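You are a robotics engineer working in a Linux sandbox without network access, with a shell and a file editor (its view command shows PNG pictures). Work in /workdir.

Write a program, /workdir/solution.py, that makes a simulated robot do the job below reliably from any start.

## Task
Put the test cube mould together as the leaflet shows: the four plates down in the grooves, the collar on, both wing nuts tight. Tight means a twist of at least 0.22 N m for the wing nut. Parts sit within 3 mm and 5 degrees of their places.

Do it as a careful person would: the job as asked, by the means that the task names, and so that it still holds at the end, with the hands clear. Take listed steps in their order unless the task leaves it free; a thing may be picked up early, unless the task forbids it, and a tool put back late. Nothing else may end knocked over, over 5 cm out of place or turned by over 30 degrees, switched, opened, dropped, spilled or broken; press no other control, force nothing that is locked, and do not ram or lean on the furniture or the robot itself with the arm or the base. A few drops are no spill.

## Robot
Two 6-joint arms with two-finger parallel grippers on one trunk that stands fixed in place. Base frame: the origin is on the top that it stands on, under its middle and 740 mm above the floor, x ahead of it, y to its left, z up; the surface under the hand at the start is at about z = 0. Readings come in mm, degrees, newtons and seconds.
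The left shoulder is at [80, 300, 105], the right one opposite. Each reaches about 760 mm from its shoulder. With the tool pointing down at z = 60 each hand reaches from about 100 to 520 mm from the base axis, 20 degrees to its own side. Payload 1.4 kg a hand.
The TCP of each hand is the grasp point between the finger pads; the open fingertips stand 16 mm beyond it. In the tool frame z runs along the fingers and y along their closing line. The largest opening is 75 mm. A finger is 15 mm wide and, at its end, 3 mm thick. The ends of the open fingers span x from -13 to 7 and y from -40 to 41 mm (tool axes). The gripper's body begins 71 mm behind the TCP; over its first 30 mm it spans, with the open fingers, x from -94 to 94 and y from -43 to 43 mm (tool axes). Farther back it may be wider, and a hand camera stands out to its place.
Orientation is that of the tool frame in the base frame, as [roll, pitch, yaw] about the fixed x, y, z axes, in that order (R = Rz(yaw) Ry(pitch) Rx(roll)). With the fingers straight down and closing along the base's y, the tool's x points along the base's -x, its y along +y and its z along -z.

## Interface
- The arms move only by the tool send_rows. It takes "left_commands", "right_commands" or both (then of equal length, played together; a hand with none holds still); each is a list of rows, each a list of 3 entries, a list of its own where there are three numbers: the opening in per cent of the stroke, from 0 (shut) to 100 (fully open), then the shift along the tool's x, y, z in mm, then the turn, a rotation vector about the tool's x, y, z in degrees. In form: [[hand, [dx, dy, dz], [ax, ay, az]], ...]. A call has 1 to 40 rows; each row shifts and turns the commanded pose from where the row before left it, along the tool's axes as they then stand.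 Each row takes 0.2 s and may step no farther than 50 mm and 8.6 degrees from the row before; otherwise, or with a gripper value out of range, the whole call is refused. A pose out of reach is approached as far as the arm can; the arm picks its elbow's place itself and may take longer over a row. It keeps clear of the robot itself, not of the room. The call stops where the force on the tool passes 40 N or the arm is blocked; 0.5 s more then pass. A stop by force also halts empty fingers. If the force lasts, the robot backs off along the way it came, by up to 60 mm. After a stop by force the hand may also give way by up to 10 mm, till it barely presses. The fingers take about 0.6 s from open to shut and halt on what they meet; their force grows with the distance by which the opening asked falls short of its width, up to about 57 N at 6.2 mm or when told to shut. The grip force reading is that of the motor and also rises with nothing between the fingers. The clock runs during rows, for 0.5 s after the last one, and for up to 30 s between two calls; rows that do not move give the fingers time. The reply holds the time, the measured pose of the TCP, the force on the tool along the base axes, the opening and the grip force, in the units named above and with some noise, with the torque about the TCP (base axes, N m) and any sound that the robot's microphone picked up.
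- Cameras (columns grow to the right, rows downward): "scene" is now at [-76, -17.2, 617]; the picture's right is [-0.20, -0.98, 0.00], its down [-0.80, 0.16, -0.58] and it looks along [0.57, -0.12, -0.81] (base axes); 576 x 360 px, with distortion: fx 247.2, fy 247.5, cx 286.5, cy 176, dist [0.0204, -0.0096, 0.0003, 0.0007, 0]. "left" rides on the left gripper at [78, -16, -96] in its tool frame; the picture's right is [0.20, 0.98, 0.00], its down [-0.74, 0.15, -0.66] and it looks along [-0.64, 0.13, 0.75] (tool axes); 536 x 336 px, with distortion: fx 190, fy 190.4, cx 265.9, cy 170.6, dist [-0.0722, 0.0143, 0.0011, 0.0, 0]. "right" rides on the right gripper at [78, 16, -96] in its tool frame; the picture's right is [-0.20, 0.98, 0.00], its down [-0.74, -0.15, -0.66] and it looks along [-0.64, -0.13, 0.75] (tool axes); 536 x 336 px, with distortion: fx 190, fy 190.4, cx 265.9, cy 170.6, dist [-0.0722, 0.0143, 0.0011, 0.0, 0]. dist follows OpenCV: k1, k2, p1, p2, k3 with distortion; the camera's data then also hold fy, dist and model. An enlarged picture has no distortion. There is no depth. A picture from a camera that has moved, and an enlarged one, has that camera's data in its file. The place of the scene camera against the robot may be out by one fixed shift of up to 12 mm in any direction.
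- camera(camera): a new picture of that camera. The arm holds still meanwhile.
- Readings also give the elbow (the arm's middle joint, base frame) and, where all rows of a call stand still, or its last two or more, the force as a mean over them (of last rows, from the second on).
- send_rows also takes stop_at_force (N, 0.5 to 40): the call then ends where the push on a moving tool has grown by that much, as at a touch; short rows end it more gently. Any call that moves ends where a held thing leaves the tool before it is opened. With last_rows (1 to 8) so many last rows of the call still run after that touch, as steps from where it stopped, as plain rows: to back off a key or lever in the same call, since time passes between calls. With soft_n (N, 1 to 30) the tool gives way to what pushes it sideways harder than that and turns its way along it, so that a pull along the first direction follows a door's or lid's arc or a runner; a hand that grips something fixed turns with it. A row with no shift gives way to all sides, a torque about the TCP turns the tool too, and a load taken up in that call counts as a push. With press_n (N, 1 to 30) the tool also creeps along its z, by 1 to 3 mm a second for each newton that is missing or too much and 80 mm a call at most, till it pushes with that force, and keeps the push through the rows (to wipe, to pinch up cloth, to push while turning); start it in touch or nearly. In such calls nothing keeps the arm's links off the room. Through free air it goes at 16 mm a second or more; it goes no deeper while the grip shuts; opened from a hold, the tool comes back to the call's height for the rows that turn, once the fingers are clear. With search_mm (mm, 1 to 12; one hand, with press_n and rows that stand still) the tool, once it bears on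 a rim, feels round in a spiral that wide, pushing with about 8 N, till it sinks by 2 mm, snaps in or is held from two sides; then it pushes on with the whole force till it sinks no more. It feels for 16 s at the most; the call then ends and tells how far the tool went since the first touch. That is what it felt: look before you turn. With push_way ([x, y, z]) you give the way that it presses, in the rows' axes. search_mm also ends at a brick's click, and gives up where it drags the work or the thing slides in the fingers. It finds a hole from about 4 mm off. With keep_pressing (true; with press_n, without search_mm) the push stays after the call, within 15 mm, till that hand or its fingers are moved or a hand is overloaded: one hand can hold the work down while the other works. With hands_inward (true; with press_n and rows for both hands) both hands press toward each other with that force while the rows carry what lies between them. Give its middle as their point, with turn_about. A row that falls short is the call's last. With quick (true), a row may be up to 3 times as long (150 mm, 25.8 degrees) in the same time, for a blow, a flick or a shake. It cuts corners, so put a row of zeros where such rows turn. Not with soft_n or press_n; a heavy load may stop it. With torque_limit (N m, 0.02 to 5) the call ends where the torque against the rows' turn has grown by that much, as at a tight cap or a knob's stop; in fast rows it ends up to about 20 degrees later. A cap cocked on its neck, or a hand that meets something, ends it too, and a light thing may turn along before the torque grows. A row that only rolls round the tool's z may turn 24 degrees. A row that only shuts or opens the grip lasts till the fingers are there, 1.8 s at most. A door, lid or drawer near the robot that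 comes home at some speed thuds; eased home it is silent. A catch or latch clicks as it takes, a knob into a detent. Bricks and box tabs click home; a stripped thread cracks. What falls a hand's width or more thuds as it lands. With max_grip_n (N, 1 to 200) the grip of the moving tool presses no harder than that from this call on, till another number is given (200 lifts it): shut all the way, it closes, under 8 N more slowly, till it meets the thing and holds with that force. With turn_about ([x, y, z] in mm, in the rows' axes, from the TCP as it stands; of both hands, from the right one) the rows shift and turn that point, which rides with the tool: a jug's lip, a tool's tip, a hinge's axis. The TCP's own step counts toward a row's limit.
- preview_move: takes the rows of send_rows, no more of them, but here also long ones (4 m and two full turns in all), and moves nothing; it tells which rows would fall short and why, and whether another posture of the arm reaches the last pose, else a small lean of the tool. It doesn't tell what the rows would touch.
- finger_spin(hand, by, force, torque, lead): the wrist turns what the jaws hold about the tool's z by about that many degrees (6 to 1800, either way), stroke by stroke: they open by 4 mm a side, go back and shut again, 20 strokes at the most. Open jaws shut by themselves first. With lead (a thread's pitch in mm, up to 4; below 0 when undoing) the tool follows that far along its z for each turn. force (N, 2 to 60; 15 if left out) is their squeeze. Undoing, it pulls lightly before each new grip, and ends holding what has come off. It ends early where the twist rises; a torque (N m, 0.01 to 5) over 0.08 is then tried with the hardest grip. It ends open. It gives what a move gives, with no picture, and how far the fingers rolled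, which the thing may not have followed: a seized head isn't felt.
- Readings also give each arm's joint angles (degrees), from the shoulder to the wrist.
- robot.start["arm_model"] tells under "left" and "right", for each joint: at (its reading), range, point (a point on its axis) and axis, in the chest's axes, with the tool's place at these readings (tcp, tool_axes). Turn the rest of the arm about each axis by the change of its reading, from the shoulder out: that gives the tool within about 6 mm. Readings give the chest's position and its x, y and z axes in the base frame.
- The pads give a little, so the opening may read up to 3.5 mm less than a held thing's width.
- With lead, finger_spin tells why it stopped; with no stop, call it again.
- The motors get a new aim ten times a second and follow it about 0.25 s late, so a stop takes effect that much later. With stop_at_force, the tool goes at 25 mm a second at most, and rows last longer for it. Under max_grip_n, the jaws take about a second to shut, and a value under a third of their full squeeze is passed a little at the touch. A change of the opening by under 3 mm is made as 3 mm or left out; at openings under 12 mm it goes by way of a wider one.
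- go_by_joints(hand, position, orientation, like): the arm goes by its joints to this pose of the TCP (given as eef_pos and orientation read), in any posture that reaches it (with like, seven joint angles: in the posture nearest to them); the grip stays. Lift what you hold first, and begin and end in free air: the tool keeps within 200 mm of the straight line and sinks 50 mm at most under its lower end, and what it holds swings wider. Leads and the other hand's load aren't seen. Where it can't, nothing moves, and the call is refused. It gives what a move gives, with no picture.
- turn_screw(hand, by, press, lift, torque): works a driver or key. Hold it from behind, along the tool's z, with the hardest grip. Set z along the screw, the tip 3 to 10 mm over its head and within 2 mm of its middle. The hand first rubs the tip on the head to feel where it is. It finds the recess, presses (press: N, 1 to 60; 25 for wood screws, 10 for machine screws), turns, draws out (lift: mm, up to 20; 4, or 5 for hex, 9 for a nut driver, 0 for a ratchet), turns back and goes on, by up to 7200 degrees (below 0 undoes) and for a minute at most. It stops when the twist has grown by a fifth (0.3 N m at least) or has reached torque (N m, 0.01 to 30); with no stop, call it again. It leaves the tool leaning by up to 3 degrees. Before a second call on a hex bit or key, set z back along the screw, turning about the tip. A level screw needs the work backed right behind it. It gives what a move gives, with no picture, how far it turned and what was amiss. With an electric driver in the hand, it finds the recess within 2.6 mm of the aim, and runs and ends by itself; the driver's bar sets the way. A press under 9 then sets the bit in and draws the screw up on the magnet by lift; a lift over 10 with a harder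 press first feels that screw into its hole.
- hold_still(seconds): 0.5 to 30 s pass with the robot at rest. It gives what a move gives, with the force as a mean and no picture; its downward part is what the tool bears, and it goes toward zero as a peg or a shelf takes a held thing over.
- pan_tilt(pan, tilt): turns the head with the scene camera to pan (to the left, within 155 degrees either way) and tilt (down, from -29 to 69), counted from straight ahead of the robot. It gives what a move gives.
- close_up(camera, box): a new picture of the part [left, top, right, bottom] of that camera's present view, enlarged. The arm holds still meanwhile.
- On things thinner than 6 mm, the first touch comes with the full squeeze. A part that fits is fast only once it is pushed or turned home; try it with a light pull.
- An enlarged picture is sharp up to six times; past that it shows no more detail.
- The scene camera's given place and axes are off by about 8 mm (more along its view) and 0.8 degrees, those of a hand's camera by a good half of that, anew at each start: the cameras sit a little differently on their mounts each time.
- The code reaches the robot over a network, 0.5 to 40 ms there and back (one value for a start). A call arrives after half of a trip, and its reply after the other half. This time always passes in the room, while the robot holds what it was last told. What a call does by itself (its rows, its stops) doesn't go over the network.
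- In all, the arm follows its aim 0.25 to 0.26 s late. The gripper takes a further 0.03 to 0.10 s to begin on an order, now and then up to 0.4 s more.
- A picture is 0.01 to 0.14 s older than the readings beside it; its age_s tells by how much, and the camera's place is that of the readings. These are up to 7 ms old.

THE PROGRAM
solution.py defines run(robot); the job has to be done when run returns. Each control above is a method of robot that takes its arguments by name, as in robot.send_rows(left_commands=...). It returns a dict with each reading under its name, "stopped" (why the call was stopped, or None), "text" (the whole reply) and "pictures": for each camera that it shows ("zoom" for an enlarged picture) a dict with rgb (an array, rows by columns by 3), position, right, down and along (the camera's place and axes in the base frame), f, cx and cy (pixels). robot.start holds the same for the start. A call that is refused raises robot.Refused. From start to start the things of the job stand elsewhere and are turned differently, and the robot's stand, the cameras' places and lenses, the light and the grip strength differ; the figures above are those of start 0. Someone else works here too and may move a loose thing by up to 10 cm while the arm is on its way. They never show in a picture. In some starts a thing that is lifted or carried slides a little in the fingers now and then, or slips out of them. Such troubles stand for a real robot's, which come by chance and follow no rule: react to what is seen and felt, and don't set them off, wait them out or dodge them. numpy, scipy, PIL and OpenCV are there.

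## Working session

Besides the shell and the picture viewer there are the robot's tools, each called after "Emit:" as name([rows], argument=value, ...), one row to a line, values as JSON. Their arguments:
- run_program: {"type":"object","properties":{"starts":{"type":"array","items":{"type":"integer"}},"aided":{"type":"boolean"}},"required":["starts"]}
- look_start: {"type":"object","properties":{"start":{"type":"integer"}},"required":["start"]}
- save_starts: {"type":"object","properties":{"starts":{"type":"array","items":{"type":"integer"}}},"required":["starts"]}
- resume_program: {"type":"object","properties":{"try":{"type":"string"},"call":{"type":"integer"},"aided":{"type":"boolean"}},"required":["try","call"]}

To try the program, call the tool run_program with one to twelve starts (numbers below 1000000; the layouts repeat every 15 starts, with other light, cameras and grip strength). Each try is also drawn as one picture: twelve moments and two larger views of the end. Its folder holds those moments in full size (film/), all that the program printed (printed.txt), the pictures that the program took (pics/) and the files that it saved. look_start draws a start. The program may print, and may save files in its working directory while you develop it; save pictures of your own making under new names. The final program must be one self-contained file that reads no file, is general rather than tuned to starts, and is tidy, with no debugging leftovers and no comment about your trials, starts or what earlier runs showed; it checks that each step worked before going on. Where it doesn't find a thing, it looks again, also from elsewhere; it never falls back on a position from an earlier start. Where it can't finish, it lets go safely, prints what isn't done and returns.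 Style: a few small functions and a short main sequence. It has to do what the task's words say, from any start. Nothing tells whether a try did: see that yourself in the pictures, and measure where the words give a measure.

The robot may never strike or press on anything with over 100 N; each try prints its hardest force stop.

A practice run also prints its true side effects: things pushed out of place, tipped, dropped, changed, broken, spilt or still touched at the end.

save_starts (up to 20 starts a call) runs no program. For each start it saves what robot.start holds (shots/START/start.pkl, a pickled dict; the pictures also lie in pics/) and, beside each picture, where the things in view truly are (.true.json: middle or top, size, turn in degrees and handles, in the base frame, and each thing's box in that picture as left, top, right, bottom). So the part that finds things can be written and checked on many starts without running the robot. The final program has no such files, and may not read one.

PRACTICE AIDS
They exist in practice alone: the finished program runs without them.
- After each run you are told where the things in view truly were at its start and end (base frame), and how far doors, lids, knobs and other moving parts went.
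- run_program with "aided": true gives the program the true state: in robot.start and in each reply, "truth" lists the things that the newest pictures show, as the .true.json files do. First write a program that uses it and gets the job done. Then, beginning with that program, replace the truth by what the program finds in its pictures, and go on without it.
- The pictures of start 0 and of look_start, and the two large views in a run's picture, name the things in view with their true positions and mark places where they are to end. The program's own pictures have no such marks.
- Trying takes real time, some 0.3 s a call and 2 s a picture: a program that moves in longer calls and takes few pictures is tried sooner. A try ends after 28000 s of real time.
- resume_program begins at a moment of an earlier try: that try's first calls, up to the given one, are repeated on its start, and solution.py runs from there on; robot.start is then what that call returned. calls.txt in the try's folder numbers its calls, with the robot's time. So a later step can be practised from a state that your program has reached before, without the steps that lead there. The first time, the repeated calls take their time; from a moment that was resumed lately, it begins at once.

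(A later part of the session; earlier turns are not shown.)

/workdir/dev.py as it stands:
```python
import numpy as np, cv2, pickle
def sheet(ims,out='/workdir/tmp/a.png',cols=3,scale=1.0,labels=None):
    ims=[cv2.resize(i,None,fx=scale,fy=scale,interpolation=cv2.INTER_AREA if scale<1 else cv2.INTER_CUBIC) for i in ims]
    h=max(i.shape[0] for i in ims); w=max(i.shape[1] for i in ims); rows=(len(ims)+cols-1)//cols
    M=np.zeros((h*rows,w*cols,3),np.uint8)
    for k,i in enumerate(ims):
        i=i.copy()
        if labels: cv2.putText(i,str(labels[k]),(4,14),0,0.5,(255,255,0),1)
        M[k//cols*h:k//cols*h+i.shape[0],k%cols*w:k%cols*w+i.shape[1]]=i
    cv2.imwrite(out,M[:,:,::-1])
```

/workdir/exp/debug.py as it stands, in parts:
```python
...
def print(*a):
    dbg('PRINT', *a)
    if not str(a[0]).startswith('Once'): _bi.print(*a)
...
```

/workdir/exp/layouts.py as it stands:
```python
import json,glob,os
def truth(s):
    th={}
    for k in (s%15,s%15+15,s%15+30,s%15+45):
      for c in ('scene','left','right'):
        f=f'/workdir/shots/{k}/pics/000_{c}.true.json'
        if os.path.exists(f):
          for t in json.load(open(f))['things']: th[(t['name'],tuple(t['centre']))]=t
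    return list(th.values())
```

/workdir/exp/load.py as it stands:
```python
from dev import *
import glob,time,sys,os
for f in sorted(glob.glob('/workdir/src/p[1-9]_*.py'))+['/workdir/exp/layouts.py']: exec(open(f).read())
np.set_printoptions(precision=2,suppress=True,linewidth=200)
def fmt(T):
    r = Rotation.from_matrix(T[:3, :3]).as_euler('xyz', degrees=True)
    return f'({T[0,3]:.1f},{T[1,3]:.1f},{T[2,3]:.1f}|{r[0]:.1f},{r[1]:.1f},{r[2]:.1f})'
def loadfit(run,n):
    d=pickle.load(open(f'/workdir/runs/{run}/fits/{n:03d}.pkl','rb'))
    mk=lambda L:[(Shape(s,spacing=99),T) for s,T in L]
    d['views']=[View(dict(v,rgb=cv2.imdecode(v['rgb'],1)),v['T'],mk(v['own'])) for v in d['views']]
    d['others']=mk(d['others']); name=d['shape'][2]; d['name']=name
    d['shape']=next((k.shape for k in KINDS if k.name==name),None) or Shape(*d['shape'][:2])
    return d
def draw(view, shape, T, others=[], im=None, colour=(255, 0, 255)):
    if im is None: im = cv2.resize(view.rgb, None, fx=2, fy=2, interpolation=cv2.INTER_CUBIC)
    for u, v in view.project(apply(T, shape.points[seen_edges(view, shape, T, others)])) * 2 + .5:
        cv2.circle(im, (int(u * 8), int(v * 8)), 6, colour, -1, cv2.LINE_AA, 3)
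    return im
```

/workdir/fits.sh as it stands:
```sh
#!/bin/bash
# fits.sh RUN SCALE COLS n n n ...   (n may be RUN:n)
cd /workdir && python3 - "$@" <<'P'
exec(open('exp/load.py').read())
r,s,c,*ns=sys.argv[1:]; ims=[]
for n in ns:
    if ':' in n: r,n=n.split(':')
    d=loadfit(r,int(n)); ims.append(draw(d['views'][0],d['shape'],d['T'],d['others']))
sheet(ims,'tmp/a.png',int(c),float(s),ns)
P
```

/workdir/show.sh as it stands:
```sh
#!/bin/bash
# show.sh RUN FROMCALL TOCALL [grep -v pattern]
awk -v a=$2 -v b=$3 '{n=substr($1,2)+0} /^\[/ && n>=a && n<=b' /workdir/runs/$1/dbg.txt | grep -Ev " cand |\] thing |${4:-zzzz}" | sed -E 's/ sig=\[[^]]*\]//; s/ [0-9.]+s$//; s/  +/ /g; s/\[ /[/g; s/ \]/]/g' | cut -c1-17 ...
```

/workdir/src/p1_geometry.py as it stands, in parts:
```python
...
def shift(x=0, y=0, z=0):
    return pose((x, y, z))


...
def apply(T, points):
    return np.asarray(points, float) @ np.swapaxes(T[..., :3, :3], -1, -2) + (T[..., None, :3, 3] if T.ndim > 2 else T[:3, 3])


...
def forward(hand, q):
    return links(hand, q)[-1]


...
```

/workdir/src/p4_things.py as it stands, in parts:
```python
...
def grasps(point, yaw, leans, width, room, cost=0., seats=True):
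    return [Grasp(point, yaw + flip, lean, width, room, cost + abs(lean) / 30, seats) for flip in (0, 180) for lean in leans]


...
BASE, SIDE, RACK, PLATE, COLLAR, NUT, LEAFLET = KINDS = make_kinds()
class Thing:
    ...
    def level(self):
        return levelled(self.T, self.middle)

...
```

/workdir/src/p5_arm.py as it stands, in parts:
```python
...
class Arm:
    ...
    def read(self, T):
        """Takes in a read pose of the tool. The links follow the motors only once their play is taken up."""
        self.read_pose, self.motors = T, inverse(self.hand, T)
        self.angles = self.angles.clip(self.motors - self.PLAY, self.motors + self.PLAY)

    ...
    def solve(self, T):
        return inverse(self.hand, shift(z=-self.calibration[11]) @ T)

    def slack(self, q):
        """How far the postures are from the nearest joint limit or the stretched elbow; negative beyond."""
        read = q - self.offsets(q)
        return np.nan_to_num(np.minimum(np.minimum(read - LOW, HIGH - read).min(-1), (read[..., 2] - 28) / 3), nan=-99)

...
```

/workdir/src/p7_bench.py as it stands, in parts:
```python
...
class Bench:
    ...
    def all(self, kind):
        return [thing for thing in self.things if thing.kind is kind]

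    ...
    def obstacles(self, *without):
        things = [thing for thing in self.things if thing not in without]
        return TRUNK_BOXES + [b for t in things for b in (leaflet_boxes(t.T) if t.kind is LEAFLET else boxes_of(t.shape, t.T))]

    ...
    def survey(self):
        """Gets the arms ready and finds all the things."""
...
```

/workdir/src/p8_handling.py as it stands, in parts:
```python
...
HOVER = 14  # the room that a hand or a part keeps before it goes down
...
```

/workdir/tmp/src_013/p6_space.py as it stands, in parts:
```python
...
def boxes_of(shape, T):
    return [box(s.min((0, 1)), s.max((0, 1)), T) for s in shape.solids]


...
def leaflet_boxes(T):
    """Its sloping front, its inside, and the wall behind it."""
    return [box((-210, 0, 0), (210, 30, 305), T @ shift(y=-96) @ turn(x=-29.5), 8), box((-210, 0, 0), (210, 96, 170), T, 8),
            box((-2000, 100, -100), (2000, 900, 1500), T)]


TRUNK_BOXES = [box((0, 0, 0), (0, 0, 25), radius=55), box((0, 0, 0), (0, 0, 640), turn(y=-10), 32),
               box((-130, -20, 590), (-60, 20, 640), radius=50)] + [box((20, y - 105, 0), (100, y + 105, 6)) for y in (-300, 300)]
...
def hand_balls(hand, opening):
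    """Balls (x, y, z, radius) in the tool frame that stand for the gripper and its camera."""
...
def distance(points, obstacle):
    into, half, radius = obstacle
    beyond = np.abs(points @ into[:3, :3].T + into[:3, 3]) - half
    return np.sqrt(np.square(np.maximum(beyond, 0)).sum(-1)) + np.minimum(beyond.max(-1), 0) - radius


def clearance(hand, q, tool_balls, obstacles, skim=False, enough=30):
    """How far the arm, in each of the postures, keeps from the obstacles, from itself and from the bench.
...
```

```bash
cd /workdir && ./fits.sh 025_start5 0.62 3 51 025_start8:447 025_start2:665 025_start9:203 025_start0:114 025_start8:85; grep -A12 "^\[260 " runs/025_start0/dbg.txt | cut -c1-150 | grep -E "plate" | head; grep -E "^\[2[3-5][0-9] " runs/025_start8/dbg.txt | grep -E "fit.*plate|plan" | cut -c1-150 | head -8
```

```text
[260 t693] fit#116 plate sc=0.26 su=1 (317.5,68.9,-0.0|0.0,-0.0,-174.5) d=[-1.7 10.5 -0.  -0.  -0.  -4.3] sig=[12.  12.   0.7  0.6  0.6  5.8] 0.5s
[264 t708] cand plate (217.1,-145.1,0.0|0.0,0.0,142.4) (259.1,-358.1,0.0|0.0,0.0,0.0)
[265 t708] fit#118 plate sc=0.57 su=2 (210.8,-139.1,-0.2|-0.5,0.4,-35.3) d=[-6.1  6.  -0.2 -0.1  0.6  2.3] sig=[12.  12.   0.8  0.6  0.6  5.8] 0.5s
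[265 t708] plan plate at [ 254.4 -351.4   29.3] relays=False: cost inf left grasp 0 -> 0 0.1s
[265 t708] plan plate at [ 211.1 -139.    24.9] relays=False: cost 1.3 left grasp 3 -> 2 0.1s
[269 t721] fit#119 plate sc=0.70 su=7 (211.7,-139.3,1.8|-0.5,0.6,-34.7) d=[ 0.9 -0.2  1.8 -0.   0.2  0.6] sig=[1.4 1.5 1.4 0.4 0.3 0.3] 0.4s
[271 t723] fit#120 plate sc=0.68 su=6 (210.7,-139.9,2.2|-0.5,0.5,-34.8) d=[ 0.  -0.7  2.  -0.1 -0.1  0.2] sig=[0.7 0.7 1.  0.2 0.3 0.2] 0.3s
[234 t666] fit#88 plate sc=0.52 su=1 (401.8,430.2,-0.0|-0.1,-0.5,127.1) d=[ 2.8 -2.7 -0.   0.4  0.2 -0.5] sig=[12.  12.   0.8  0.6  0.6  5.8] 0.5s
[234 t666] plan plate at [524.7 482.9  28.8] relays=False: cost 2.6 left grasp 3 -> 3 0.0s
[234 t666] plan plate at [493.2 452.1  28.8] relays=False: cost 0.8 left grasp 1 -> 3 0.1s
[234 t666] plan plate at [401.8 430.1  25. ] relays=False: cost 0.8 left grasp 7 -> 2 0.1s
[237 t676] fit#89 plate sc=0.43 su=31 (393.6,428.2,-2.9|0.8,-1.0,127.8) d=[-7.7 -2.  -2.9 -0.1  1.1  0.7] sig=[1.5 1.3 1.1 0.4 0.4 0.5] 0.4s
[239 t678] fit#90 plate sc=0.33 su=1 (400.5,429.7,-0.2|-0.2,-0.6,127.5) d=[-0.5 -0.4 -0.2 -0.1  0.1 -0.1] sig=[0.8 0.7 1.  0.4 0.4 0.2] 0.4s
[246 t688] fit#91 plate sc=0.39 su=2 (400.0,430.4,30.5|-0.2,-0.1,127.7) d=[ 0.3  0.   0.2  0.5 -0.2 -0.3] sig=[0.4 0.4 0.5 0.8 0.7 0.6] 0.4s
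[246 t688] fit#92 plate sc=0.73 su=83 (392.6,443.0,41.2|-1.9,-16.7,134.2) d=[-2.7  7.   9.8 14.2  9.5  5.8] sig=[2.5 3.2 4.  5.1 4.  0.9] 0.3s
```

View /workdir/tmp/a.png

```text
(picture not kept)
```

```bash
cd /workdir
./show.sh 025_start14 0 50 'zzz' | cut -c1-150 | head -50
```

```text
[2 t9] swing left n=2 to [-27. -15. 85. 80. 57. 103.] miss [-0. -0. -0.2 0.9 0.5 -0.]
[3 t9] fit#1 jaws sc=0.54 su=3 (5.8,-3.6,-1.1|-0.2,0.0,0.2) d=[5.8 -3.6 -1.1 -0.2 0. 0.2]
[3 t9] fingers left True [-5.8 3.6 1.1]
[4 t11] grip left 0 -> 0.0 force 44.2
[7 t21] swing right n=2 to [-27. -15. 85. 80. 57. 103.] miss [-0.1 -0.4 0.1 -0.8 0.3 0.2]
[8 t21] fit#2 jaws sc=0.56 su=7 (2.2,0.0,-8.1|-0.2,-0.4,-0.2) d=[2.3 0.1 -8.2 -0.2 -0.4 -0.2]
[8 t21] fingers right True [-2.3 -0.1 8.2]
[9 t23] grip right 0 -> 0.0 force 44.2
[10 t24] swing left n=1 to [-27. -15. 85. 80. 57. 103.] miss [-0. -0.4 0.3 -0.8 0. 0.3]
[12 t24] fit#3 base sc=0.72 su=3 (267.8,-68.1,-9.8|1.7,-2.1,2.8) d=[-22.8 -9. -9.8 1.8 -2. -0.2]
[13 t24] fit#4 side sc=0.68 su=3 (343.0,225.4,-1.6|0.3,-0.0,-98.9) d=[2.8 12.8 -1.6 -0.1 -0.3 3.1]
[13 t24] notch 1.60
[14 t24] fit#5 side sc=0.72 su=3 (287.1,36.2,-0.2|-0.2,-0.2,171.8) d=[7.2 -8.5 -0.2 0.3 0.2 3.8]
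[14 t24] notch 1.60
[15 t24] fit#6 nut sc=0.56 su=1 (189.7,192.5,7.8|90.0,3.5,-153.4) d=[-5.7 -9.3 -0.2 1.5 -3.1 0.3]
[16 t24] fit#7 nut sc=0.72 su=3 (433.4,198.8,6.9|87.1,-0.7,-32.7) d=[-0.7 3.7 -0.5 -2.8 0.8 -5.9]
[17 t24] fit#8 leaflet sc=0.62 su=4 (647.1,88.1,0.4|-0.1,0.2,164.3) d=[-6.1 -20. 0.4 0. -0.2 -6.7]
[19 t46] swing left n=1 to [27. -15. 85. 80. 123. -103.] miss [-0.1 0. -0.2 0.1 -0.9 -0.4]
[22 t62] swing left n=1 to [-85. -15. 85. 80. 57. 103.] miss [0. -0. 0.2 -0.1 0.4 0.2]
[25 t76] swing left n=1 to [-30. -15. 85. 80. 123. -103.] miss [-0.1 -0. -0.1 -0.1 -0.4 -0.1]
[28 t91] swing left n=1 to [-140. -15. 85. 80. 57. 103.] miss [-0.2 0.4 -0.2 0.5 0.4 -0.2]
[31 t104] swing left n=1 to [-90. -15. 85. 80. 123. -103.] miss [0.1 -0.2 0.1 -0.7 -0.3 -0.2]
[34 t119] swing left n=1 to [-7. -15. 85. 80. 57. 103.] miss [0.2 0.2 -0.1 0.8 0.5 0.2]
[36 t119] fit#9 base sc=0.70 su=11 (279.8,-76.6,4.7|-0.4,0.3,6.0) d=[-1. -8.1 4.6 -0.5 0.2 -0.2]
[37 t124] swing left n=1 to [-65. -15. 85. 80. 57. 103.] miss [-0.1 0.1 -0.1 0.2 -0.1 -0.6]
[40 t138] swing left n=1 to [-10. -15. 85. 80. 123. -103.] miss [0.4 -0.3 0.2 -0.6 -0.5 0.7]
[43 t153] swing left n=1 to [-120. -15. 85. 80. 57. 103.] miss [-0.5 0.2 0.2 0.6 0.1 -0.3]
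[46 t166] swing left n=1 to [-70. -15. 85. 80. 123. -103.] miss [0.2 -0.1 -0.3 -0.7 -0.2 0.4]
[47 t166] TROUBLE not found: rack, collar
[47 t166] PRINT Giving up: not found: rack, collar. Not done: 2 x side, 4 x plate, 1 x collar, 2 x nut, tightening the nuts
[49 t179] swing left n=1 to [-35. -15. 85. 80. 57. 103.] miss [0.2 0.2 -0.1 0.9 0.5 -0.3]
[49 t179] cal left [-3. -0.6 0.6 1.5 0.5 1.8 -0. 0. -0. -0. -0.1 0. -0. 0. 0. -0. 0. -0.] gap [0.5 1.3 0. 2.2 4.2 4.4]
[49 t179] cal right [0. 0. 0. 0. 0. 0. 0. 0. 0. 0. 0. 0. 0. 0. 0. 0. 0. 0.] gap [0.5 2. 0.5 3. 4. 5.]
[49 t179] real
```

```bash
cd /workdir && grep -h "leaflet" runs/025_start*/dbg.txt | grep -E "fit#|cand" | cut -c1-170; ./fits.sh 025_start14 0.8 2 8 025_start13:$(grep -m1 "fit#.* leaflet" runs/025_start13/dbg.txt | sed -E 's/.*fit#([0-9]+).*/\1/')
```

```text
[17 t25] cand leaflet (728.0,202.0,0.0|0.0,0.0,180.0) (698.0,122.0,0.0|0.0,0.0,-96.0)
[18 t25] fit#9 leaflet sc=0.42 su=8 (761.3,219.6,-0.4|0.0,-0.1,-177.1) d=[32.5 17.6 -0.4 -0.   0.1  2.9] sig=[13.1 17.   1.7  0.3  0.3  4.8] 1.4s
[19 t25] fit#10 leaflet sc=0.91 su=9 (690.9,103.4,0.1|-0.0,0.4,-86.0) d=[ -7.  -23.    0.1   0.4   0.   10. ] sig=[13.  16.3  1.5  0.3  0.3  4.8] 4.4s
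[16 t24] cand leaflet (681.9,157.8,0.0|0.0,0.0,-93.0) (711.9,277.8,0.0|0.0,0.0,-174.0)
[17 t24] fit#9 leaflet sc=0.89 su=3 (684.4,155.5,-1.2|-0.2,0.0,-86.8) d=[ 2.9 -4.6 -1.1  0.   0.2  6.2] sig=[13.6 16.7  1.2  0.3  0.3  4.8] 1.8s
[16 t24] cand leaflet (663.3,149.4,0.0|0.0,0.0,-96.0) (703.3,269.4,0.0|0.0,0.0,-174.0) (873.3,289.4,0.0|0.0,0.0,-171.0)
[17 t24] fit#9 leaflet sc=0.89 su=11 (631.0,128.4,-0.9|-0.1,0.1,-88.1) d=[-32.  -24.   -0.8   0.1   0.1   7.9] sig=[13.6 17.1  1.3  0.3  0.3  4.8] 3.6s
[16 t24] cand leaflet (591.9,93.6,0.0|0.0,0.0,159.0) (581.9,-16.4,0.0|0.0,0.0,-111.0)
[17 t24] fit#9 leaflet sc=0.51 su=79 (701.7,57.3,0.1|0.1,-0.0,163.8) d=[108.3 -35.6   0.1  -0.1   0.    4.8] sig=[13.1 15.4  1.2  0.3  0.3  4.8] 1.6s
[18 t24] fit#10 leaflet sc=0.94 su=6 (593.5,-18.1,0.1|0.0,0.0,-100.1) d=[10.4 -5.5  0.1  0.  -0.  10.9] sig=[13.8 14.9  1.2  0.3  0.3  4.8] 2.8s
[16 t24] cand leaflet (655.1,107.5,0.0|0.0,0.0,171.0)
[17 t24] fit#8 leaflet sc=0.62 su=4 (647.1,88.1,0.4|-0.1,0.2,164.3) d=[ -6.1 -20.    0.4   0.   -0.2  -6.7] sig=[12.8 15.5  1.2  0.3  0.3  4.8] 4.3s
[18 t25] cand leaflet (669.8,233.1,0.0|0.0,0.0,-93.0) (769.8,383.1,0.0|0.0,0.0,-165.0) (689.8,363.1,0.0|0.0,0.0,-165.0)
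[19 t25] fit#9 leaflet sc=0.81 su=19 (653.1,221.0,5.7|0.5,0.0,-86.8) d=[-17.8 -14.5   5.5   0.   -0.5   6.2] sig=[13.1 15.1  1.5  0.3  0.3  4.8] 0.9s
[33 t44] cand leaflet (678.8,-9.7,0.0|0.0,0.0,-78.0)
[34 t44] fit#21 leaflet sc=0.84 su=10 (677.4,-15.4,-1.1|-0.1,0.3,-90.8) d=[ -1.7  -1.9  -1.1   0.3   0.1 -12.8] sig=[12.2 12.8  1.8  0.3  0.3  4.6] 2.6s
[17 t25] cand leaflet (689.4,353.3,0.0|0.0,0.0,-87.0)
[18 t25] fit#9 leaflet sc=0.80 su=20 (683.9,281.9,-9.8|-0.6,-1.2,-94.4) d=[ -3.8 -66.1  -9.6  -1.2   0.6  -7.4] sig=[15.  23.9  3.5  0.4  0.4  5.1] 0.9s
[16 t25] cand leaflet (579.8,171.5,0.0|0.0,0.0,-42.0)
[17 t25] fit#7 leaflet sc=0.91 su=11 (606.5,141.0,1.2|-0.4,-0.3,-44.6) d=[ 26.  -28.8   1.3  -0.5  -0.   -2.6] sig=[13.1 15.2  1.6  0.3  0.3  4.8] 0.7s
[20 t34] cand leaflet (745.0,-162.7,0.0|0.0,0.0,6.0) (655.0,-62.7,0.0|0.0,0.0,-78.0)
[21 t34] fit#10 leaflet sc=0.47 su=3 (765.0,-153.0,0.1|0.0,-0.0,4.7) d=[19.5  9.6  0.1  0.  -0.  -1.3] sig=[12.9 13.8  1.4  0.3  0.3  4.7] 2.4s
[22 t34] fit#11 leaflet sc=0.90 su=7 (646.2,-52.1,-0.3|-0.0,-0.2,-87.6) d=[-9.1 14.3 -0.3 -0.2  0.  -9.6] sig=[12.6 13.2  1.3  0.3  0.3  4.7] 1.8s
[83 t244] cand leaflet (8.4,748.0,0.0|0.0,0.0,96.0) (18.4,648.0,0.0|0.0,0.0,96.0) (-61.6,538.0,0.0|0.0,0.0,48.0)
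[84 t244] fit#29 leaflet sc=0.31 su=1 (13.6,758.6,0.0|-0.0,-0.0,95.6) d=[ 5.1 10.5  0.   0.  -0.  -0.4] sig=[12.1 12.   1.3  0.3  0.3  4.6] 0.7s
[85 t244] fit#30 leaflet sc=0.23 su=1 (23.3,648.0,0.0|-0.2,-0.0,95.1) d=[ 4.4 -0.4  0.1  0.  -0.2 -0.9] sig=[12.1 12.   1.1  0.3  0.3  4.6] 0.7s
[86 t244] fit#31 leaflet sc=0.88 su=15 (-86.7,501.2,0.0|-0.2,0.1,45.7) d=[-25.9 -36.9   0.1  -0.2  -0.1  -2.3] sig=[12.  12.   1.   0.3  0.3  4.6] 0.7s
[18 t34] cand leaflet (703.7,-184.3,0.0|0.0,0.0,-6.0) (673.7,-84.3,0.0|0.0,0.0,-87.0) (583.7,-184.3,0.0|0.0,0.0,90.0)
[19 t34] fit#9 leaflet sc=0.35 su=4 (713.6,-204.0,0.1|-0.0,0.0,-178.7) d=[11.5 21.1  0.1  0.  -0.   7.3] sig=[13.2 14.9  2.5  0.4  0.4  4.7] 2.9s
[20 t34] fit#10 leaflet sc=0.92 su=9 (687.9,-49.1,0.5|0.1,-0.3,-90.6) d=[13.9 37.2  0.4 -0.3 -0.1 -3.6] sig=[12.8 14.5  2.2  0.4  0.4  4.7] 2.0s
```

View /workdir/tmp/a.png

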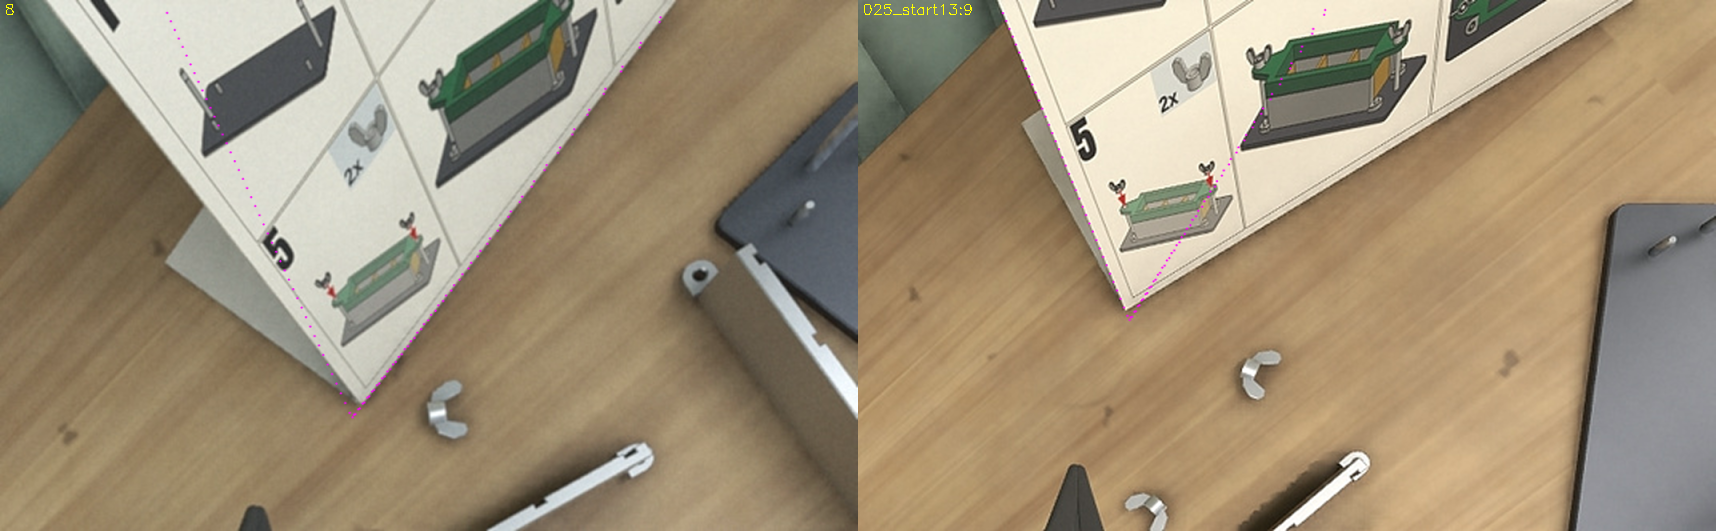

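```bash
cd /workdir && cat >> exp/load.py <<'E'
def loadstate(path):
    d = {c.__name__: c for c in (Arm, Bench, Thing, Estimate, Shape)}
    for kind in KINDS:
        d['kind' + kind.name] = kind; d['shape' + kind.name] = kind.shape
        d.update({f'grasp{kind.name}{i}': g for i, g in enumerate(kind.grasps)})
    d['robot']=None
    class U(pickle.Unpickler):
        def persistent_load(self, k): return np.zeros(k[1], np.uint8) if isinstance(k, tuple) else d.get(k)
    b=U(open(glob.glob('/workdir/runs/'+path)[0],'rb')).load()[0]
    for t in b.things+b.lost:
        for k, v in Thing(t.kind).__dict__.items(): t.__dict__.setdefault(k, v)
        if len(t.failures)!=2*len(t.kind.grasps): t.failures=Thing(t.kind).failures
    return b
E
ls runs/025_start0/states | tail -12 | tr '\n' ' '; cat > exp/n1.py <<'E'
exec(open('exp/load.py').read())
def why(b,t):
    print(t.kind.name,fmt(t.T),fmt(t.level)); obs=b.obstacles(t)
    for arm in b.arms:
        for i,g in enumerate(t.kind.grasps):
            T=t.level@g.T
            if T[2,2]>-.3: continue
            q=arm.solve(np.array([T,shift(z=t.kind.depth+HOVER)@T])); s=arm.slack(q)
            gap=clearance(arm.hand,q,hand_balls(arm.hand,g.opening),obs,True,15) if (s>-99).all() else None
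            print(' ',arm.hand,i,'tilt %.0f'%np.degrees(np.arccos(-T[2,2])),q[0].round(),s.round(1),gap)
b=loadstate('025_start0/states/0632_nut1.pkl'); why(b,[t for t in b.all(NUT) if t.place is None][0])
b=loadstate('025_start9/states/0611_nut1.pkl'); why(b,[t for t in b.all(NUT) if t.place is None][0])
b=loadstate('025_start1/states/0503_nut2.pkl'); [why(b,t) for t in b.all(NUT)]
E
python3 - < exp/n1.py
```

```text
0596_nut2.pkl 0609_nut2.pkl 0620_nut2.pkl 0632_nut1.pkl 0642_nut1.pkl 0649_nut1.pkl 0657_nut1.pkl 0671_nut1.pkl 0686_nut1.pkl 0701_nut1.pkl 0716_nut1.pkl 0731_nut1.pkl nut (127.5,217.6,7.6|89.9,0.3,-76.7) (127.5,217.6,7.6|90.0,0.0,-76.7)
  left 1 tilt 65 [126.   9. 148.  82. 126. 160.] [-43.2 -43.2] [-48.17 -20.53]
  left 3 tilt 40 [104. -26. 153.  75. 125. 124.] [-7.3 -7.3] [-20.17 -23.79]
  left 5 tilt 20 [ 70. -42. 154.  66. 110.  83.] [20.4 18.6] [-20.68 -26.5 ]
  left 7 tilt 0 [ 39. -32. 151.  61.  90.  52.] [22.6 22.8] [ -9.97 -17.01]
  left 11 tilt 65 [134.  35. 142.  64. 119. -15.] [27.4 20.5] [-48.94 -29.63]
  left 13 tilt 26 [120. -17. 154.  61. 109. -44.] [20.3 20.8] [-12.95 -20.88]
  left 15 tilt 13 [106. -32. 155.  64. 101. -60.] [19.2 19.7] [-20.7  -23.73]
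  left 17 tilt 0 [ 86. -40. 154.  66.  90. -81.] [19.7 18.1] [-21.36 -27.37]
  right 1 tilt 65 [100.  55.  63.  55. 155.  83.] [11.7 10.6] [-53.42 -25.42]
  right 3 tilt 40 [ 93.  54.  54.  64. 129.  77.] [8.6 6.6] [-2.68 15.  ]
  right 5 tilt 20 [ 86.  62.  35.  77. 109.  72.] [  2.4 -99. ] None
  right 7 tilt 0 [80. nan nan nan 90. 66.] [-99. -99.] None
  right 11 tilt 65 [105.  66.  61.  56. 155. -86.] [11.1 10.9] [-55.78 -54.42]
  right 13 tilt 26 [ 98.  55.  57.  65. 116. -96.] [9.6 8. ] [-5.83 -3.61]
  right 15 tilt 13 [  94.   57.   49.   72.  103. -100.] [7.1 4.8] [-2.06 15.  ]
  right 17 tilt 0 [  89.   62.   36.   82.   90. -104.] [ 1.8 -9.2] [-2.31 15.  ]
nut (141.2,-265.1,0.0|-0.0,0.1,92.1) (141.2,-265.1,0.0|-0.0,0.0,92.1)
  left 0 tilt 0 [ 86.  nan  nan  nan  90. -91.] [-99. -99.] None
  left 1 tilt 25 [ 94.  nan  nan  nan 115. -84.] [-99. -99.] None
  left 2 tilt 25 [  78.   nan   nan   nan   65. -100.] [-99. -99.] None
  left 3 tilt 50 [ 98.  nan  nan  nan 139. -74.] [-99. -99.] None
  left 4 tilt 64 [  68.   nan   nan   nan   32. -129.] [-99. -99.] None
  left 5 tilt 70 [100.  nan  nan  nan 157. -58.] [-99. -99.] None
  left 9 tilt 0 [77. nan nan nan 90. 79.] [-99. -99.] None
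  left 10 tilt 25 [71. nan nan nan 66. 71.] [-99. -99.] None
  left 11 tilt 25 [ 85.  nan  nan  nan 115.  87.] [-99. -99.] None
  left 12 tilt 50 [66. nan nan nan 45. 58.] [-99. -99.] None
  left 13 tilt 64 [ 96.  nan  nan  nan 153. 108.] [-99. -99.] None
  left 14 tilt 70 [65. nan nan nan 30. 39.] [-99. -99.] None
  right 0 tilt 0 [  43.  -57.  156.   81.   90. -139.] [-19.4 -19.4] [-59.78 -51.43]
  right 1 tilt 25 [139. -48. 164.  83. 107. -40.] [ 6.1 -1.6] [-62.17 -61.94]
  right 2 tilt 25 [  17.  -24.  146.   82.   84. -166.] [-46.3 -46.3] [-36.13 -26.92]
  right 3 tilt 50 [161.   1. 164.  63. 106. -14.] [10.5 11.8] [-60.39 -70.85]
  right 4 tilt 64 [  10.   21.  128.   94.   83. -176.] [-56.6 -56.6] [-36.85  -9.72]
  right 5 tilt 70 [165.  37. 158.  54. 106.  -6.] [8.5 8.5] [-50.9  -53.07]
  right 9 tilt 0 [ 16. -30. 148.  62.  90.  14.] [26.5 20.4] [-33.82 -29.26]
  right 10 tilt 25 [ 11.   1. 137.  67.  86.   8.] [22.6 15.2] [-23.91 -20.32]
  right 11 tilt 25 [ 36. -64. 157.  66. 103.  31.] [17.9 19.4] [-35.59 -22.25]
  right 12 tilt 50 [  9.  28. 126.  76.  84.   5.] [13.2  7.1] [-12.83 -15.29]
  right 13 tilt 64 [153. -12. 165.  88. 116. 166.] [-50.2 -50.2] [-68.39 -69.93]
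  right 14 tilt 70 [  9.  48. 117.  85.  84.   2.] [ 4.5 -0.1] [-48.55 -20.55]
nut (474.1,401.3,8.1|91.1,0.6,52.7) (474.1,401.3,7.9|90.0,0.0,52.7)
  left 1 tilt 65 [ -0.  nan  nan  nan 124. 162.] [-99. -99.] None
  left 3 tilt 40 [ -5.  nan  nan  nan 116. 145.] [-99. -99.] None
  left 5 tilt 20 [-10.  48.  60.  86. 105. 134.] [-14. -14.] [-20.84  -7.06]
  left 7 tilt 0 [-17.  33.  85.  61.  90. 126.] [-5.6 -5.6] [15. 15.]
  left 11 tilt 65 [  2.  nan  nan  nan 122. -17.] [-99. -99.] None
  left 13 tilt 26 [ -2.  nan  nan  nan 106. -36.] [-99. -99.] None
  left 15 tilt 13 [ -5.  64.  34.  92.  99. -41.] [ -1.5 -99. ] None
  left 17 tilt 0 [ -8.  48.  60.  72.  90. -45.] [11.1  9.1] [ 0.94 14.26]
  right 1 tilt 65 [  48.   nan   nan   nan   25. -101.] [-99. -99.] None
  right 3 tilt 40 [ 53.  nan  nan  nan  50. -90.] [-99. -99.] None
  right 5 tilt 20 [ 57.  nan  nan  nan  70. -85.] [-99. -99.] None
  right 7 tilt 0 [ 61.  nan  nan  nan  90. -81.] [-99. -99.] None
  right 11 tilt 65 [45. nan nan nan 26. 73.] [-99. -99.] None
  right 13 tilt 26 [50. nan nan nan 64. 87.] [-99. -99.] None
  right 15 tilt 13 [52. nan nan nan 77. 90.] [-99. -99.] None
  right 17 tilt 0 [55. nan nan nan 90. 92.] [-99. -99.] None
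nut (519.2,240.2,0.0|0.7,-0.2,90.4) (519.3,240.1,0.0|0.0,-0.0,90.4)
  left 0 tilt 0 [   8.   35.   81.   64.   90. -171.] [-55.6 -55.6] [-2.66  9.78]
  left 1 tilt 25 [  10.   18.  117.   21.   94. -170.] [-54.8 -54.8] [-16.38  -7.47]
  left 2 tilt 25 [   7.   nan   nan   nan   87. -173.] [-99. -99.] None
  left 3 tilt 50 [  12.   19.  142.  -29.   99. -172.] [-56.4 -56.4] [-29.38 -32.29]
  left 4 tilt 64 [   6.   nan   nan   nan   85. -177.] [-99. -99.] None
  left 5 tilt 70 [  12.   38.  149.  -77.  102. -176.] [-59.8 -59.8] [-49.12 -37.99]
  left 9 tilt 0 [ 7. 68. 21. 91. 90.  7.] [ -2.1 -99. ] None
  left 10 tilt 25 [ 6. nan nan nan 87.  6.] [-99. -99.] None
  left 11 tilt 25 [ 8. 31. 88. 36. 94.  8.] [20.4 18.9] [-19.76   8.11]
  left 12 tilt 50 [ 5. nan nan nan 86.  4.] [-99. -99.] None
  left 13 tilt 64 [ 11.  16. 137. -36. 100.   5.] [36.5 35.8] [-37.41 -31.14]
  left 14 tilt 70 [ 5. nan nan nan 85.  2.] [-99. -99.] None
  right 0 tilt 0 [  53.   nan   nan   nan   90. -128.] [-99. -99.] None
  right 1 tilt 25 [  58.   nan   nan   nan  111. -125.] [-99. -99.] None
  right 2 tilt 25 [  48.   nan   nan   nan   72. -136.] [-99. -99.] None
  right 3 tilt 50 [  61.   nan   nan   nan  132. -131.] [-99. -99.] None
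  right 4 tilt 64 [  42.   nan   nan   nan   53. -159.] [-99. -99.] None
  right 5 tilt 70 [  63.   nan   nan   nan  146. -147.] [-99. -99.] None
  right 9 tilt 0 [47. nan nan nan 90. 47.] [-99. -99.] None
  right 10 tilt 25 [43. nan nan nan 73. 40.] [-99. -99.] None
  right 11 tilt 25 [ 52.  nan  nan  nan 109.  49.] [-99. -99.] None
  right 12 tilt 50 [41. nan nan nan 60. 29.] [-99. -99.] None
  right 13 tilt 64 [ 59.  nan  nan  nan 140.  36.] [-99. -99.] None
  right 14 tilt 70 [40. nan nan nan 53. 16.] [-99. -99.] None
```

```bash
cd /workdir && cat > exp/n2.py <<'E'
exec(open('exp/load.py').read())
def culprit(b,t,arm,g,lift=0):
    T=shift(z=lift)@t.level@g.T; q=arm.solve(T)[None]; B=hand_balls(arm.hand,g.opening); P=apply(forward(arm.hand,q[0]),B[:,:3])
    out=[('bench',(P[:,2]-B[:,3]).min(),B[(P[:,2]-B[:,3]).argmin()])]
    for name,obs in [('trunk',TRUNK_BOXES)]+[(o.kind.name,leaflet_boxes(o.T) if o.kind is LEAFLET else boxes_of(o.shape,o.T)) for o in b.things if o is not t]:
        d=np.min([distance(P,o) for o in obs],0)-B[:,3]; out.append((name,d.min(),B[d.argmin()]))
    print(arm.hand,'cal z',arm.calibration[11],sorted(out,key=lambda o:o[1])[:2], clearance(arm.hand,q,B,[],True,15))
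b=loadstate('025_start0/states/0632_nut1.pkl'); t=[t for t in b.all(NUT) if t.place is None][0]
for i in (3,15,17): culprit(b,t,b.arms[1],NUT.grasps[i])
culprit(b,t,b.arms[0],NUT.grasps[7])
b=loadstate('025_start9/states/0611_nut1.pkl'); t=[t for t in b.all(NUT) if t.place is None][0]
for i in (9,10,12): culprit(b,t,b.arms[1],NUT.grasps[i])
b=loadstate('025_start1/states/0503_nut2.pkl'); t,u=b.all(NUT)
culprit(b,t,b.arms[0],NUT.grasps[17]); culprit(b,u,b.arms[0],NUT.grasps[11])
E
python3 - < exp/n2.py; ./show.sh 025_start1 372 503 'swing|cand|notch|settle' | cut -c1-150 | grep -v "fit.*\(mould\|collar\)" | head -70
```

```text
right cal z 3.8059066507356585 [('trunk', np.float64(-2.6759399121367684), array([ 4.8, 30.9,  7. ,  2.2])), ('bench', np.float64(-2.206947618578687), array([  5.4, -30. ,  14.5,   1.6]))] [-2.21]
right cal z 3.8059066507356585 [('trunk', np.float64(-2.055059570382391), array([ -9.8, -30.9,   7. ,   2.2])), ('bench', np.float64(-1.323150145510534), array([-3.4, 30. , 14.5,  1.6]))] [-1.32]
right cal z 3.8059066507356585 [('trunk', np.float64(-2.312639153343986), array([ -3.4, -30. ,  14.5,   1.6])), ('bench', np.float64(-0.28496486236127483), array([ 5.4, 30. , 14.5,  1.6]))] [15.]
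left cal z -1.4356683706128603 [('trunk', np.float64(-0.9855031240746216), array([ 5.4, 30. , 14.5,  1.6])), ('bench', np.float64(4.956610153427722), array([ -3.4, -30. ,  14.5,   1.6]))] [-9.97]
right cal z -0.864392095879823 [('base', np.float64(-10.853761910800756), array([-46.5,  38.5, -36. ,   7.5])), ('bench', np.float64(13.809110713936048), array([ 5.4, 30. , 14.5,  1.6]))] [-33.82]
right cal z -0.864392095879823 [('base', np.float64(-12.453871158517074), array([-30.33,  42.5 , -58.  ,  11.  ])), ('bench', np.float64(11.972511764185766), array([-3.4, 30. , 14.5,  1.6]))] [-23.91]
right cal z -0.864392095879823 [('bench', np.float64(-12.826512057210493), array([-83. ,  42.5, -58. ,  11. ])), ('base', np.float64(-12.639806943134204), array([-30.33,  42.5 , -58.  ,  11.  ]))] [-12.83]
left cal z -0.33193925314887807 [('leaflet', np.float64(0.938304596808063), array([-83. ,  42.5, -58. ,  11. ])), ('bench', np.float64(4.084315710595291), array([-3.4, 30. , 14.5,  1.6]))] [15.]
left cal z -0.33193925314887807 [('base', np.float64(-19.761575122675552), array([  85.,  -16., -105.,   31.])), ('bench', np.float64(11.831687195250721), array([  5.4, -30. ,  14.5,   1.6]))] [15.]
[372 t939] HOME collar
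[372 t939] plan nut at [483.6 393.5 7.8] relays=False: cost inf left grasp 0 -> 0
[372 t939] plan nut at [429. 443. 7.8] relays=False: cost inf left grasp 0 -> 0
[372 t939] plan nut at [483.6 393.5 7.8] relays=True: cost 16.4 left grasp 17 -> (386.9,55.4,8.0|90.0,0.0,-37.9)
[372 t939] plan nut at [429. 443. 7.8] relays=True: cost 9.7 left grasp 17 -> (499.1,122.6,8.0|90.0,0.0,-38.1)
[373 t946] grip left 57 -> 57.0 force 0.0
[375 t952] fit#165 nut sc=0.62 su=5 (415.2,444.3,6.4|90.9,-0.1,86.8) d=[-2. 0.6 -1.6 0.1 0.7 -0.3]
[377 t954] fit#166 nut sc=0.62 su=1 (417.0,444.7,8.0|90.6,-0.2,86.8) d=[-0.1 0.6 0.5 0.1 0.1 -0.]
[378 t956] line left {'stop_at_force': 25} miss [0.6 -0.3 1.1 0.1 -0.1 -0.2] F=[5.2 1.4 0.7] w=57.0 
[379 t957] line left miss [-1.1 -0.5 -1.2 0.1 0.1 -0.1] F=[6.6 1.6 0.3] w=57.0 
[380 t958] line left miss [-0. 1.1 0.4 0.2 -0.2 0.] F=[-1.1 -1.6 -0.3] w=57.0 
[381 t959] line left miss [0.2 1. 1. 0.2 -0.2 -0.] F=[-6.4 -1.5 -0.6] w=57.0 
[382 t961] line left miss [-1.9 0.1 -0.7 0. 0.3 -0.] F=[2.3 0.7 1.1] w=57.0 
[383 t962] line left {'stop_at_force': 22} miss [0.5 0.5 2.1 0.2 -0.2 -0.1] F=[-0.9 0.4 1.9] w=57.0 
[384 t964] line left miss [0.6 0.4 1.7 0.1 -0.1 -0.1] F=[-1.2 0.4 1.5] w=57.0 
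[385 t965] line left miss [-0. -0.2 -0.5 0.1 -0.1 -0.2] F=[0.5 0.5 2.4] w=57.0 
[386 t966] line left miss [-0.7 -0.2 1.4 0.1 0.1 -0.1] F=[-1. -1.6 3.8] w=57.0 
[387 t968] grip left 0 -> 38.1 force 52.0
[388 t970] line left miss [0. 0. -0.2 0.1 0.1 -0.1] F=[1.5 0.2 -1.6] w=38.1 
[389 t970] fit#167 nut sc=0.59 su=1 (417.4,444.3,39.2|91.2,0.8,86.2) d=[-0.2 -0.1 -0.3 -0.8 1.3 -0.5]
[389 t970] fit#168 nut sc=0.59 su=0 (417.5,444.3,39.1|91.3,0.8,86.1) d=[-0. -0.1 -0.5 -0.8 1.4 -0.5]
[389 t970] held moved [0.2 -0.2 0.4 0.9 1.2 0.5] w 38.1
[391 t979] fit#169 nut sc=0.51 su=2 (495.0,122.0,28.9|88.9,2.7,-39.4) d=[0. 0.1 -0. 0.6 1.9 -1.5]
[391 t979] fit#170 nut sc=0.55 su=2 (493.4,119.8,25.8|80.8,6.9,-38.3) d=[-1.1 -2.2 -1.5 -3.2 10.1 0.1]
[391 t979] held moved [0.1 -0.3 -0. 1.9 -0.6 1.5] w 38.1
[392 t982] line left {'stop_at_force': 25} miss [-1.4 -1.2 -2.1 -0.2 0.5 -0.7] F=[6.4 -4. -0.1] w=38.1 
[393 t983] line left miss [-0.4 -0.2 -1.2 0.1 0.2 -0.1] F=[5.8 -3.6 0.2] w=38.1 
[394 t984] line left miss [0.1 0.5 -1. 0.1 0.1 -0.] F=[3.1 -2.1 -0.6] w=38.1 
[395 t985] line left miss [0.6 0.2 -0.4 -0. 0. 0.1] F=[0. 1. -2.3] w=38.1 
[396 t987] line left miss [-1.1 2.5 1.5 0.5 0.2 0.2] F=[-4.8 2.6 4.3] w=38.1 
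[397 t988] grip left 57 -> 57.0 force 0.1
[398 t990] line left miss [0.5 -0.5 1.7 -0.1 -0.3 0.] F=[0.9 -0.5 -2.3] w=57.0 
[399 t990] fit#171 nut sc=0.61 su=5 (499.2,124.4,7.1|89.3,19.9,-36.1) d=[0.5 1.5 -0.7 11.4 16.3 2.1]
[399 t990] plan nut at [483.4 393.4 7.8] relays=False: cost inf left grasp 0 -> 0
[399 t990] plan nut at [492.3 114.1 7.8] relays=False: cost 1.7 left grasp 3 -> 2
[400 t992] grip left 57 -> 57.0 force 0.0
[403 t1003] fit#172 nut sc=0.65 su=8 (498.3,121.7,6.3|90.0,19.1,-36.0) d=[-0.9 -2. -1.4 0.2 -1. -0.1]
[405 t1005] fit#173 nut sc=0.58 su=1 (498.9,122.3,7.5|90.1,19.1,-36.0) d=[-0.1 -0.7 0.1 0.1 -0. -0.1]
[406 t1007] line left {'stop_at_force': 25} miss [-0.6 1.2 1.1 0.1 -0.1 0.2] F=[1.3 -1. -1.] w=57.0 
[407 t1008] line left miss [1.1 -0.9 0.9 -0.1 -0.3 0.1] F=[-4.2 3.3 0.3] w=57.0 
[408 t1009] line left miss [1. 0.3 0.4 -0. -0.2 0.1] F=[3.3 -3.8 1.] w=57.0 
[409 t1011] line left {'stop_at_force': 22} miss [-0.8 1.5 -0.3 0.2 0.1 0.1] F=[-0.4 -1.4 3.5] w=57.0 
[410 t1012] line left miss [-0.3 1.2 -0.4 0.2 0.1 -0.] F=[-5.5 6.3 0.1] w=57.0 
[411 t1014] line left miss [-0.4 1.2 -0.3 0.3 0.3 -0.] F=[-7.1 5.7 1.3] w=57.0 
[412 t1015] line left miss [-0.5 1.4 1.2 0.4 0.3 -0.] F=[4.9 -3.8 2.4] w=57.0 
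[413 t1016] grip left 0 -> 0.0 force 39.1
[414 t1018] grip left 57 -> 57.0 force 0.1
[415 t1020] line left miss [0.4 1.2 -2.5 0.4 -0.1 0.2] F=[0.6 -1. -3.2] w=57.0 
[415 t1020] TROUBLE the nut was not caught
[415 t1020] PRINT Once more: the nut was not caught
[415 t1020] plan nut at [483.4 393.6 7.8] relays=False: cost inf left grasp 0 -> 0
[415 t1020] plan nut at [492. 113.2 7.4] relays=False: cost 2.1 left grasp 13 -> 25
[416 t1022] grip left 57 -> 57.0 force 0.0
[419 t1031] fit#174 nut sc=0.06 su=0 (498.6,123.2,7.2|90.1,19.2,-35.9) d=[-0.3 0.4 -0.2 0. 0.1 0.]
[420 t1031] fit#175 nut sc=0.00 su=0 (549.2,176.2,7.6|88.8,16.1,-24.7) d=None
[420 t1031] TROUBLE the nut is not where it was
[420 t1031] PRINT Once more: the nut is not where it was
[424 t1037] fit#177 nut sc=0.28 su=3 (504.7,149.1,-0.0|-2.0,-0.7,18.0) d=[0.1 1.8 -0. -1.9 -0.9 20.3]
[425 t1037] fit#178 nut sc=0.00 su=0 (519.9,301.7,0.9|1.2,-0.1,-49.6) d=None
[426 t1037] fit#179 nut sc=0.44 su=23 (504.3,150.5,10.3|99.4,5.7,14.8) d=[-4.7 -3.6 0.4 9. 5.7 20.2]
[427 t1037] fit#180 nut sc=0.63 su=5 (245.3,294.0,-0.0|0.0,-0.0,179.2) d=[21.1 14. -0. 0. 0. 7.3]
[432 t1055] fit#182 nut sc=0.26 su=3 (507.6,145.0,0.0|-1.8,3.1,26.1) d=[-1.2 2.3 -0. -3. 1.9 -2.5]
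[433 t1055] fit#183 nut sc=0.32 su=1 (248.7,-163.9,-0.1|-0.1,-0.3,-152.5) d=[-0.5 10.3 -0.1 -0. 0.3 4.6]
[434 t1055] fit#184 nut sc=0.56 su=82 (503.0,150.6,12.5|108.4,3.9,16.3) d=[-8.3 1.2 0.8 18.1 5.5 21.1]
[435 t1055] fit#185 nut sc=0.00 su=0 (443.4,287.1,-0.0|1.6,2.4,-125.7) d=None
[440 t1075] fit#187 nut sc=0.55 su=49 (502.0,148.1,10.6|103.9,1.4,20.3) d=[-6.6 4.8 -0.3 13.4 4.1 14.8]
[441 t1075] fit#188 nut sc=0.06 su=0 (512.3,293.7,-0.0|0.0,-0.0,-120.7) d=[-2.7 -1.1 -0. -0. -0. -3.8]
[442 t1075] fit#189 nut sc=0.00 su=0 (232.5,327.3,0.0|0.0,0.0,40.1) d=None
[443 t1075] fit#190 nut sc=0.22 su=1 (516.8,135.9,0.0|-1.1,0.3,150.4) d=[4.1 0.9 -0. 0.8 -0.8 -4.3]
[448 t1092] fit#192 nut sc=0.05 su=0 (526.2,297.5,-0.0|0.0,-0.0,-134.0) d=[-0.8 -0.6 -0. -0. -0. 0.2]
```

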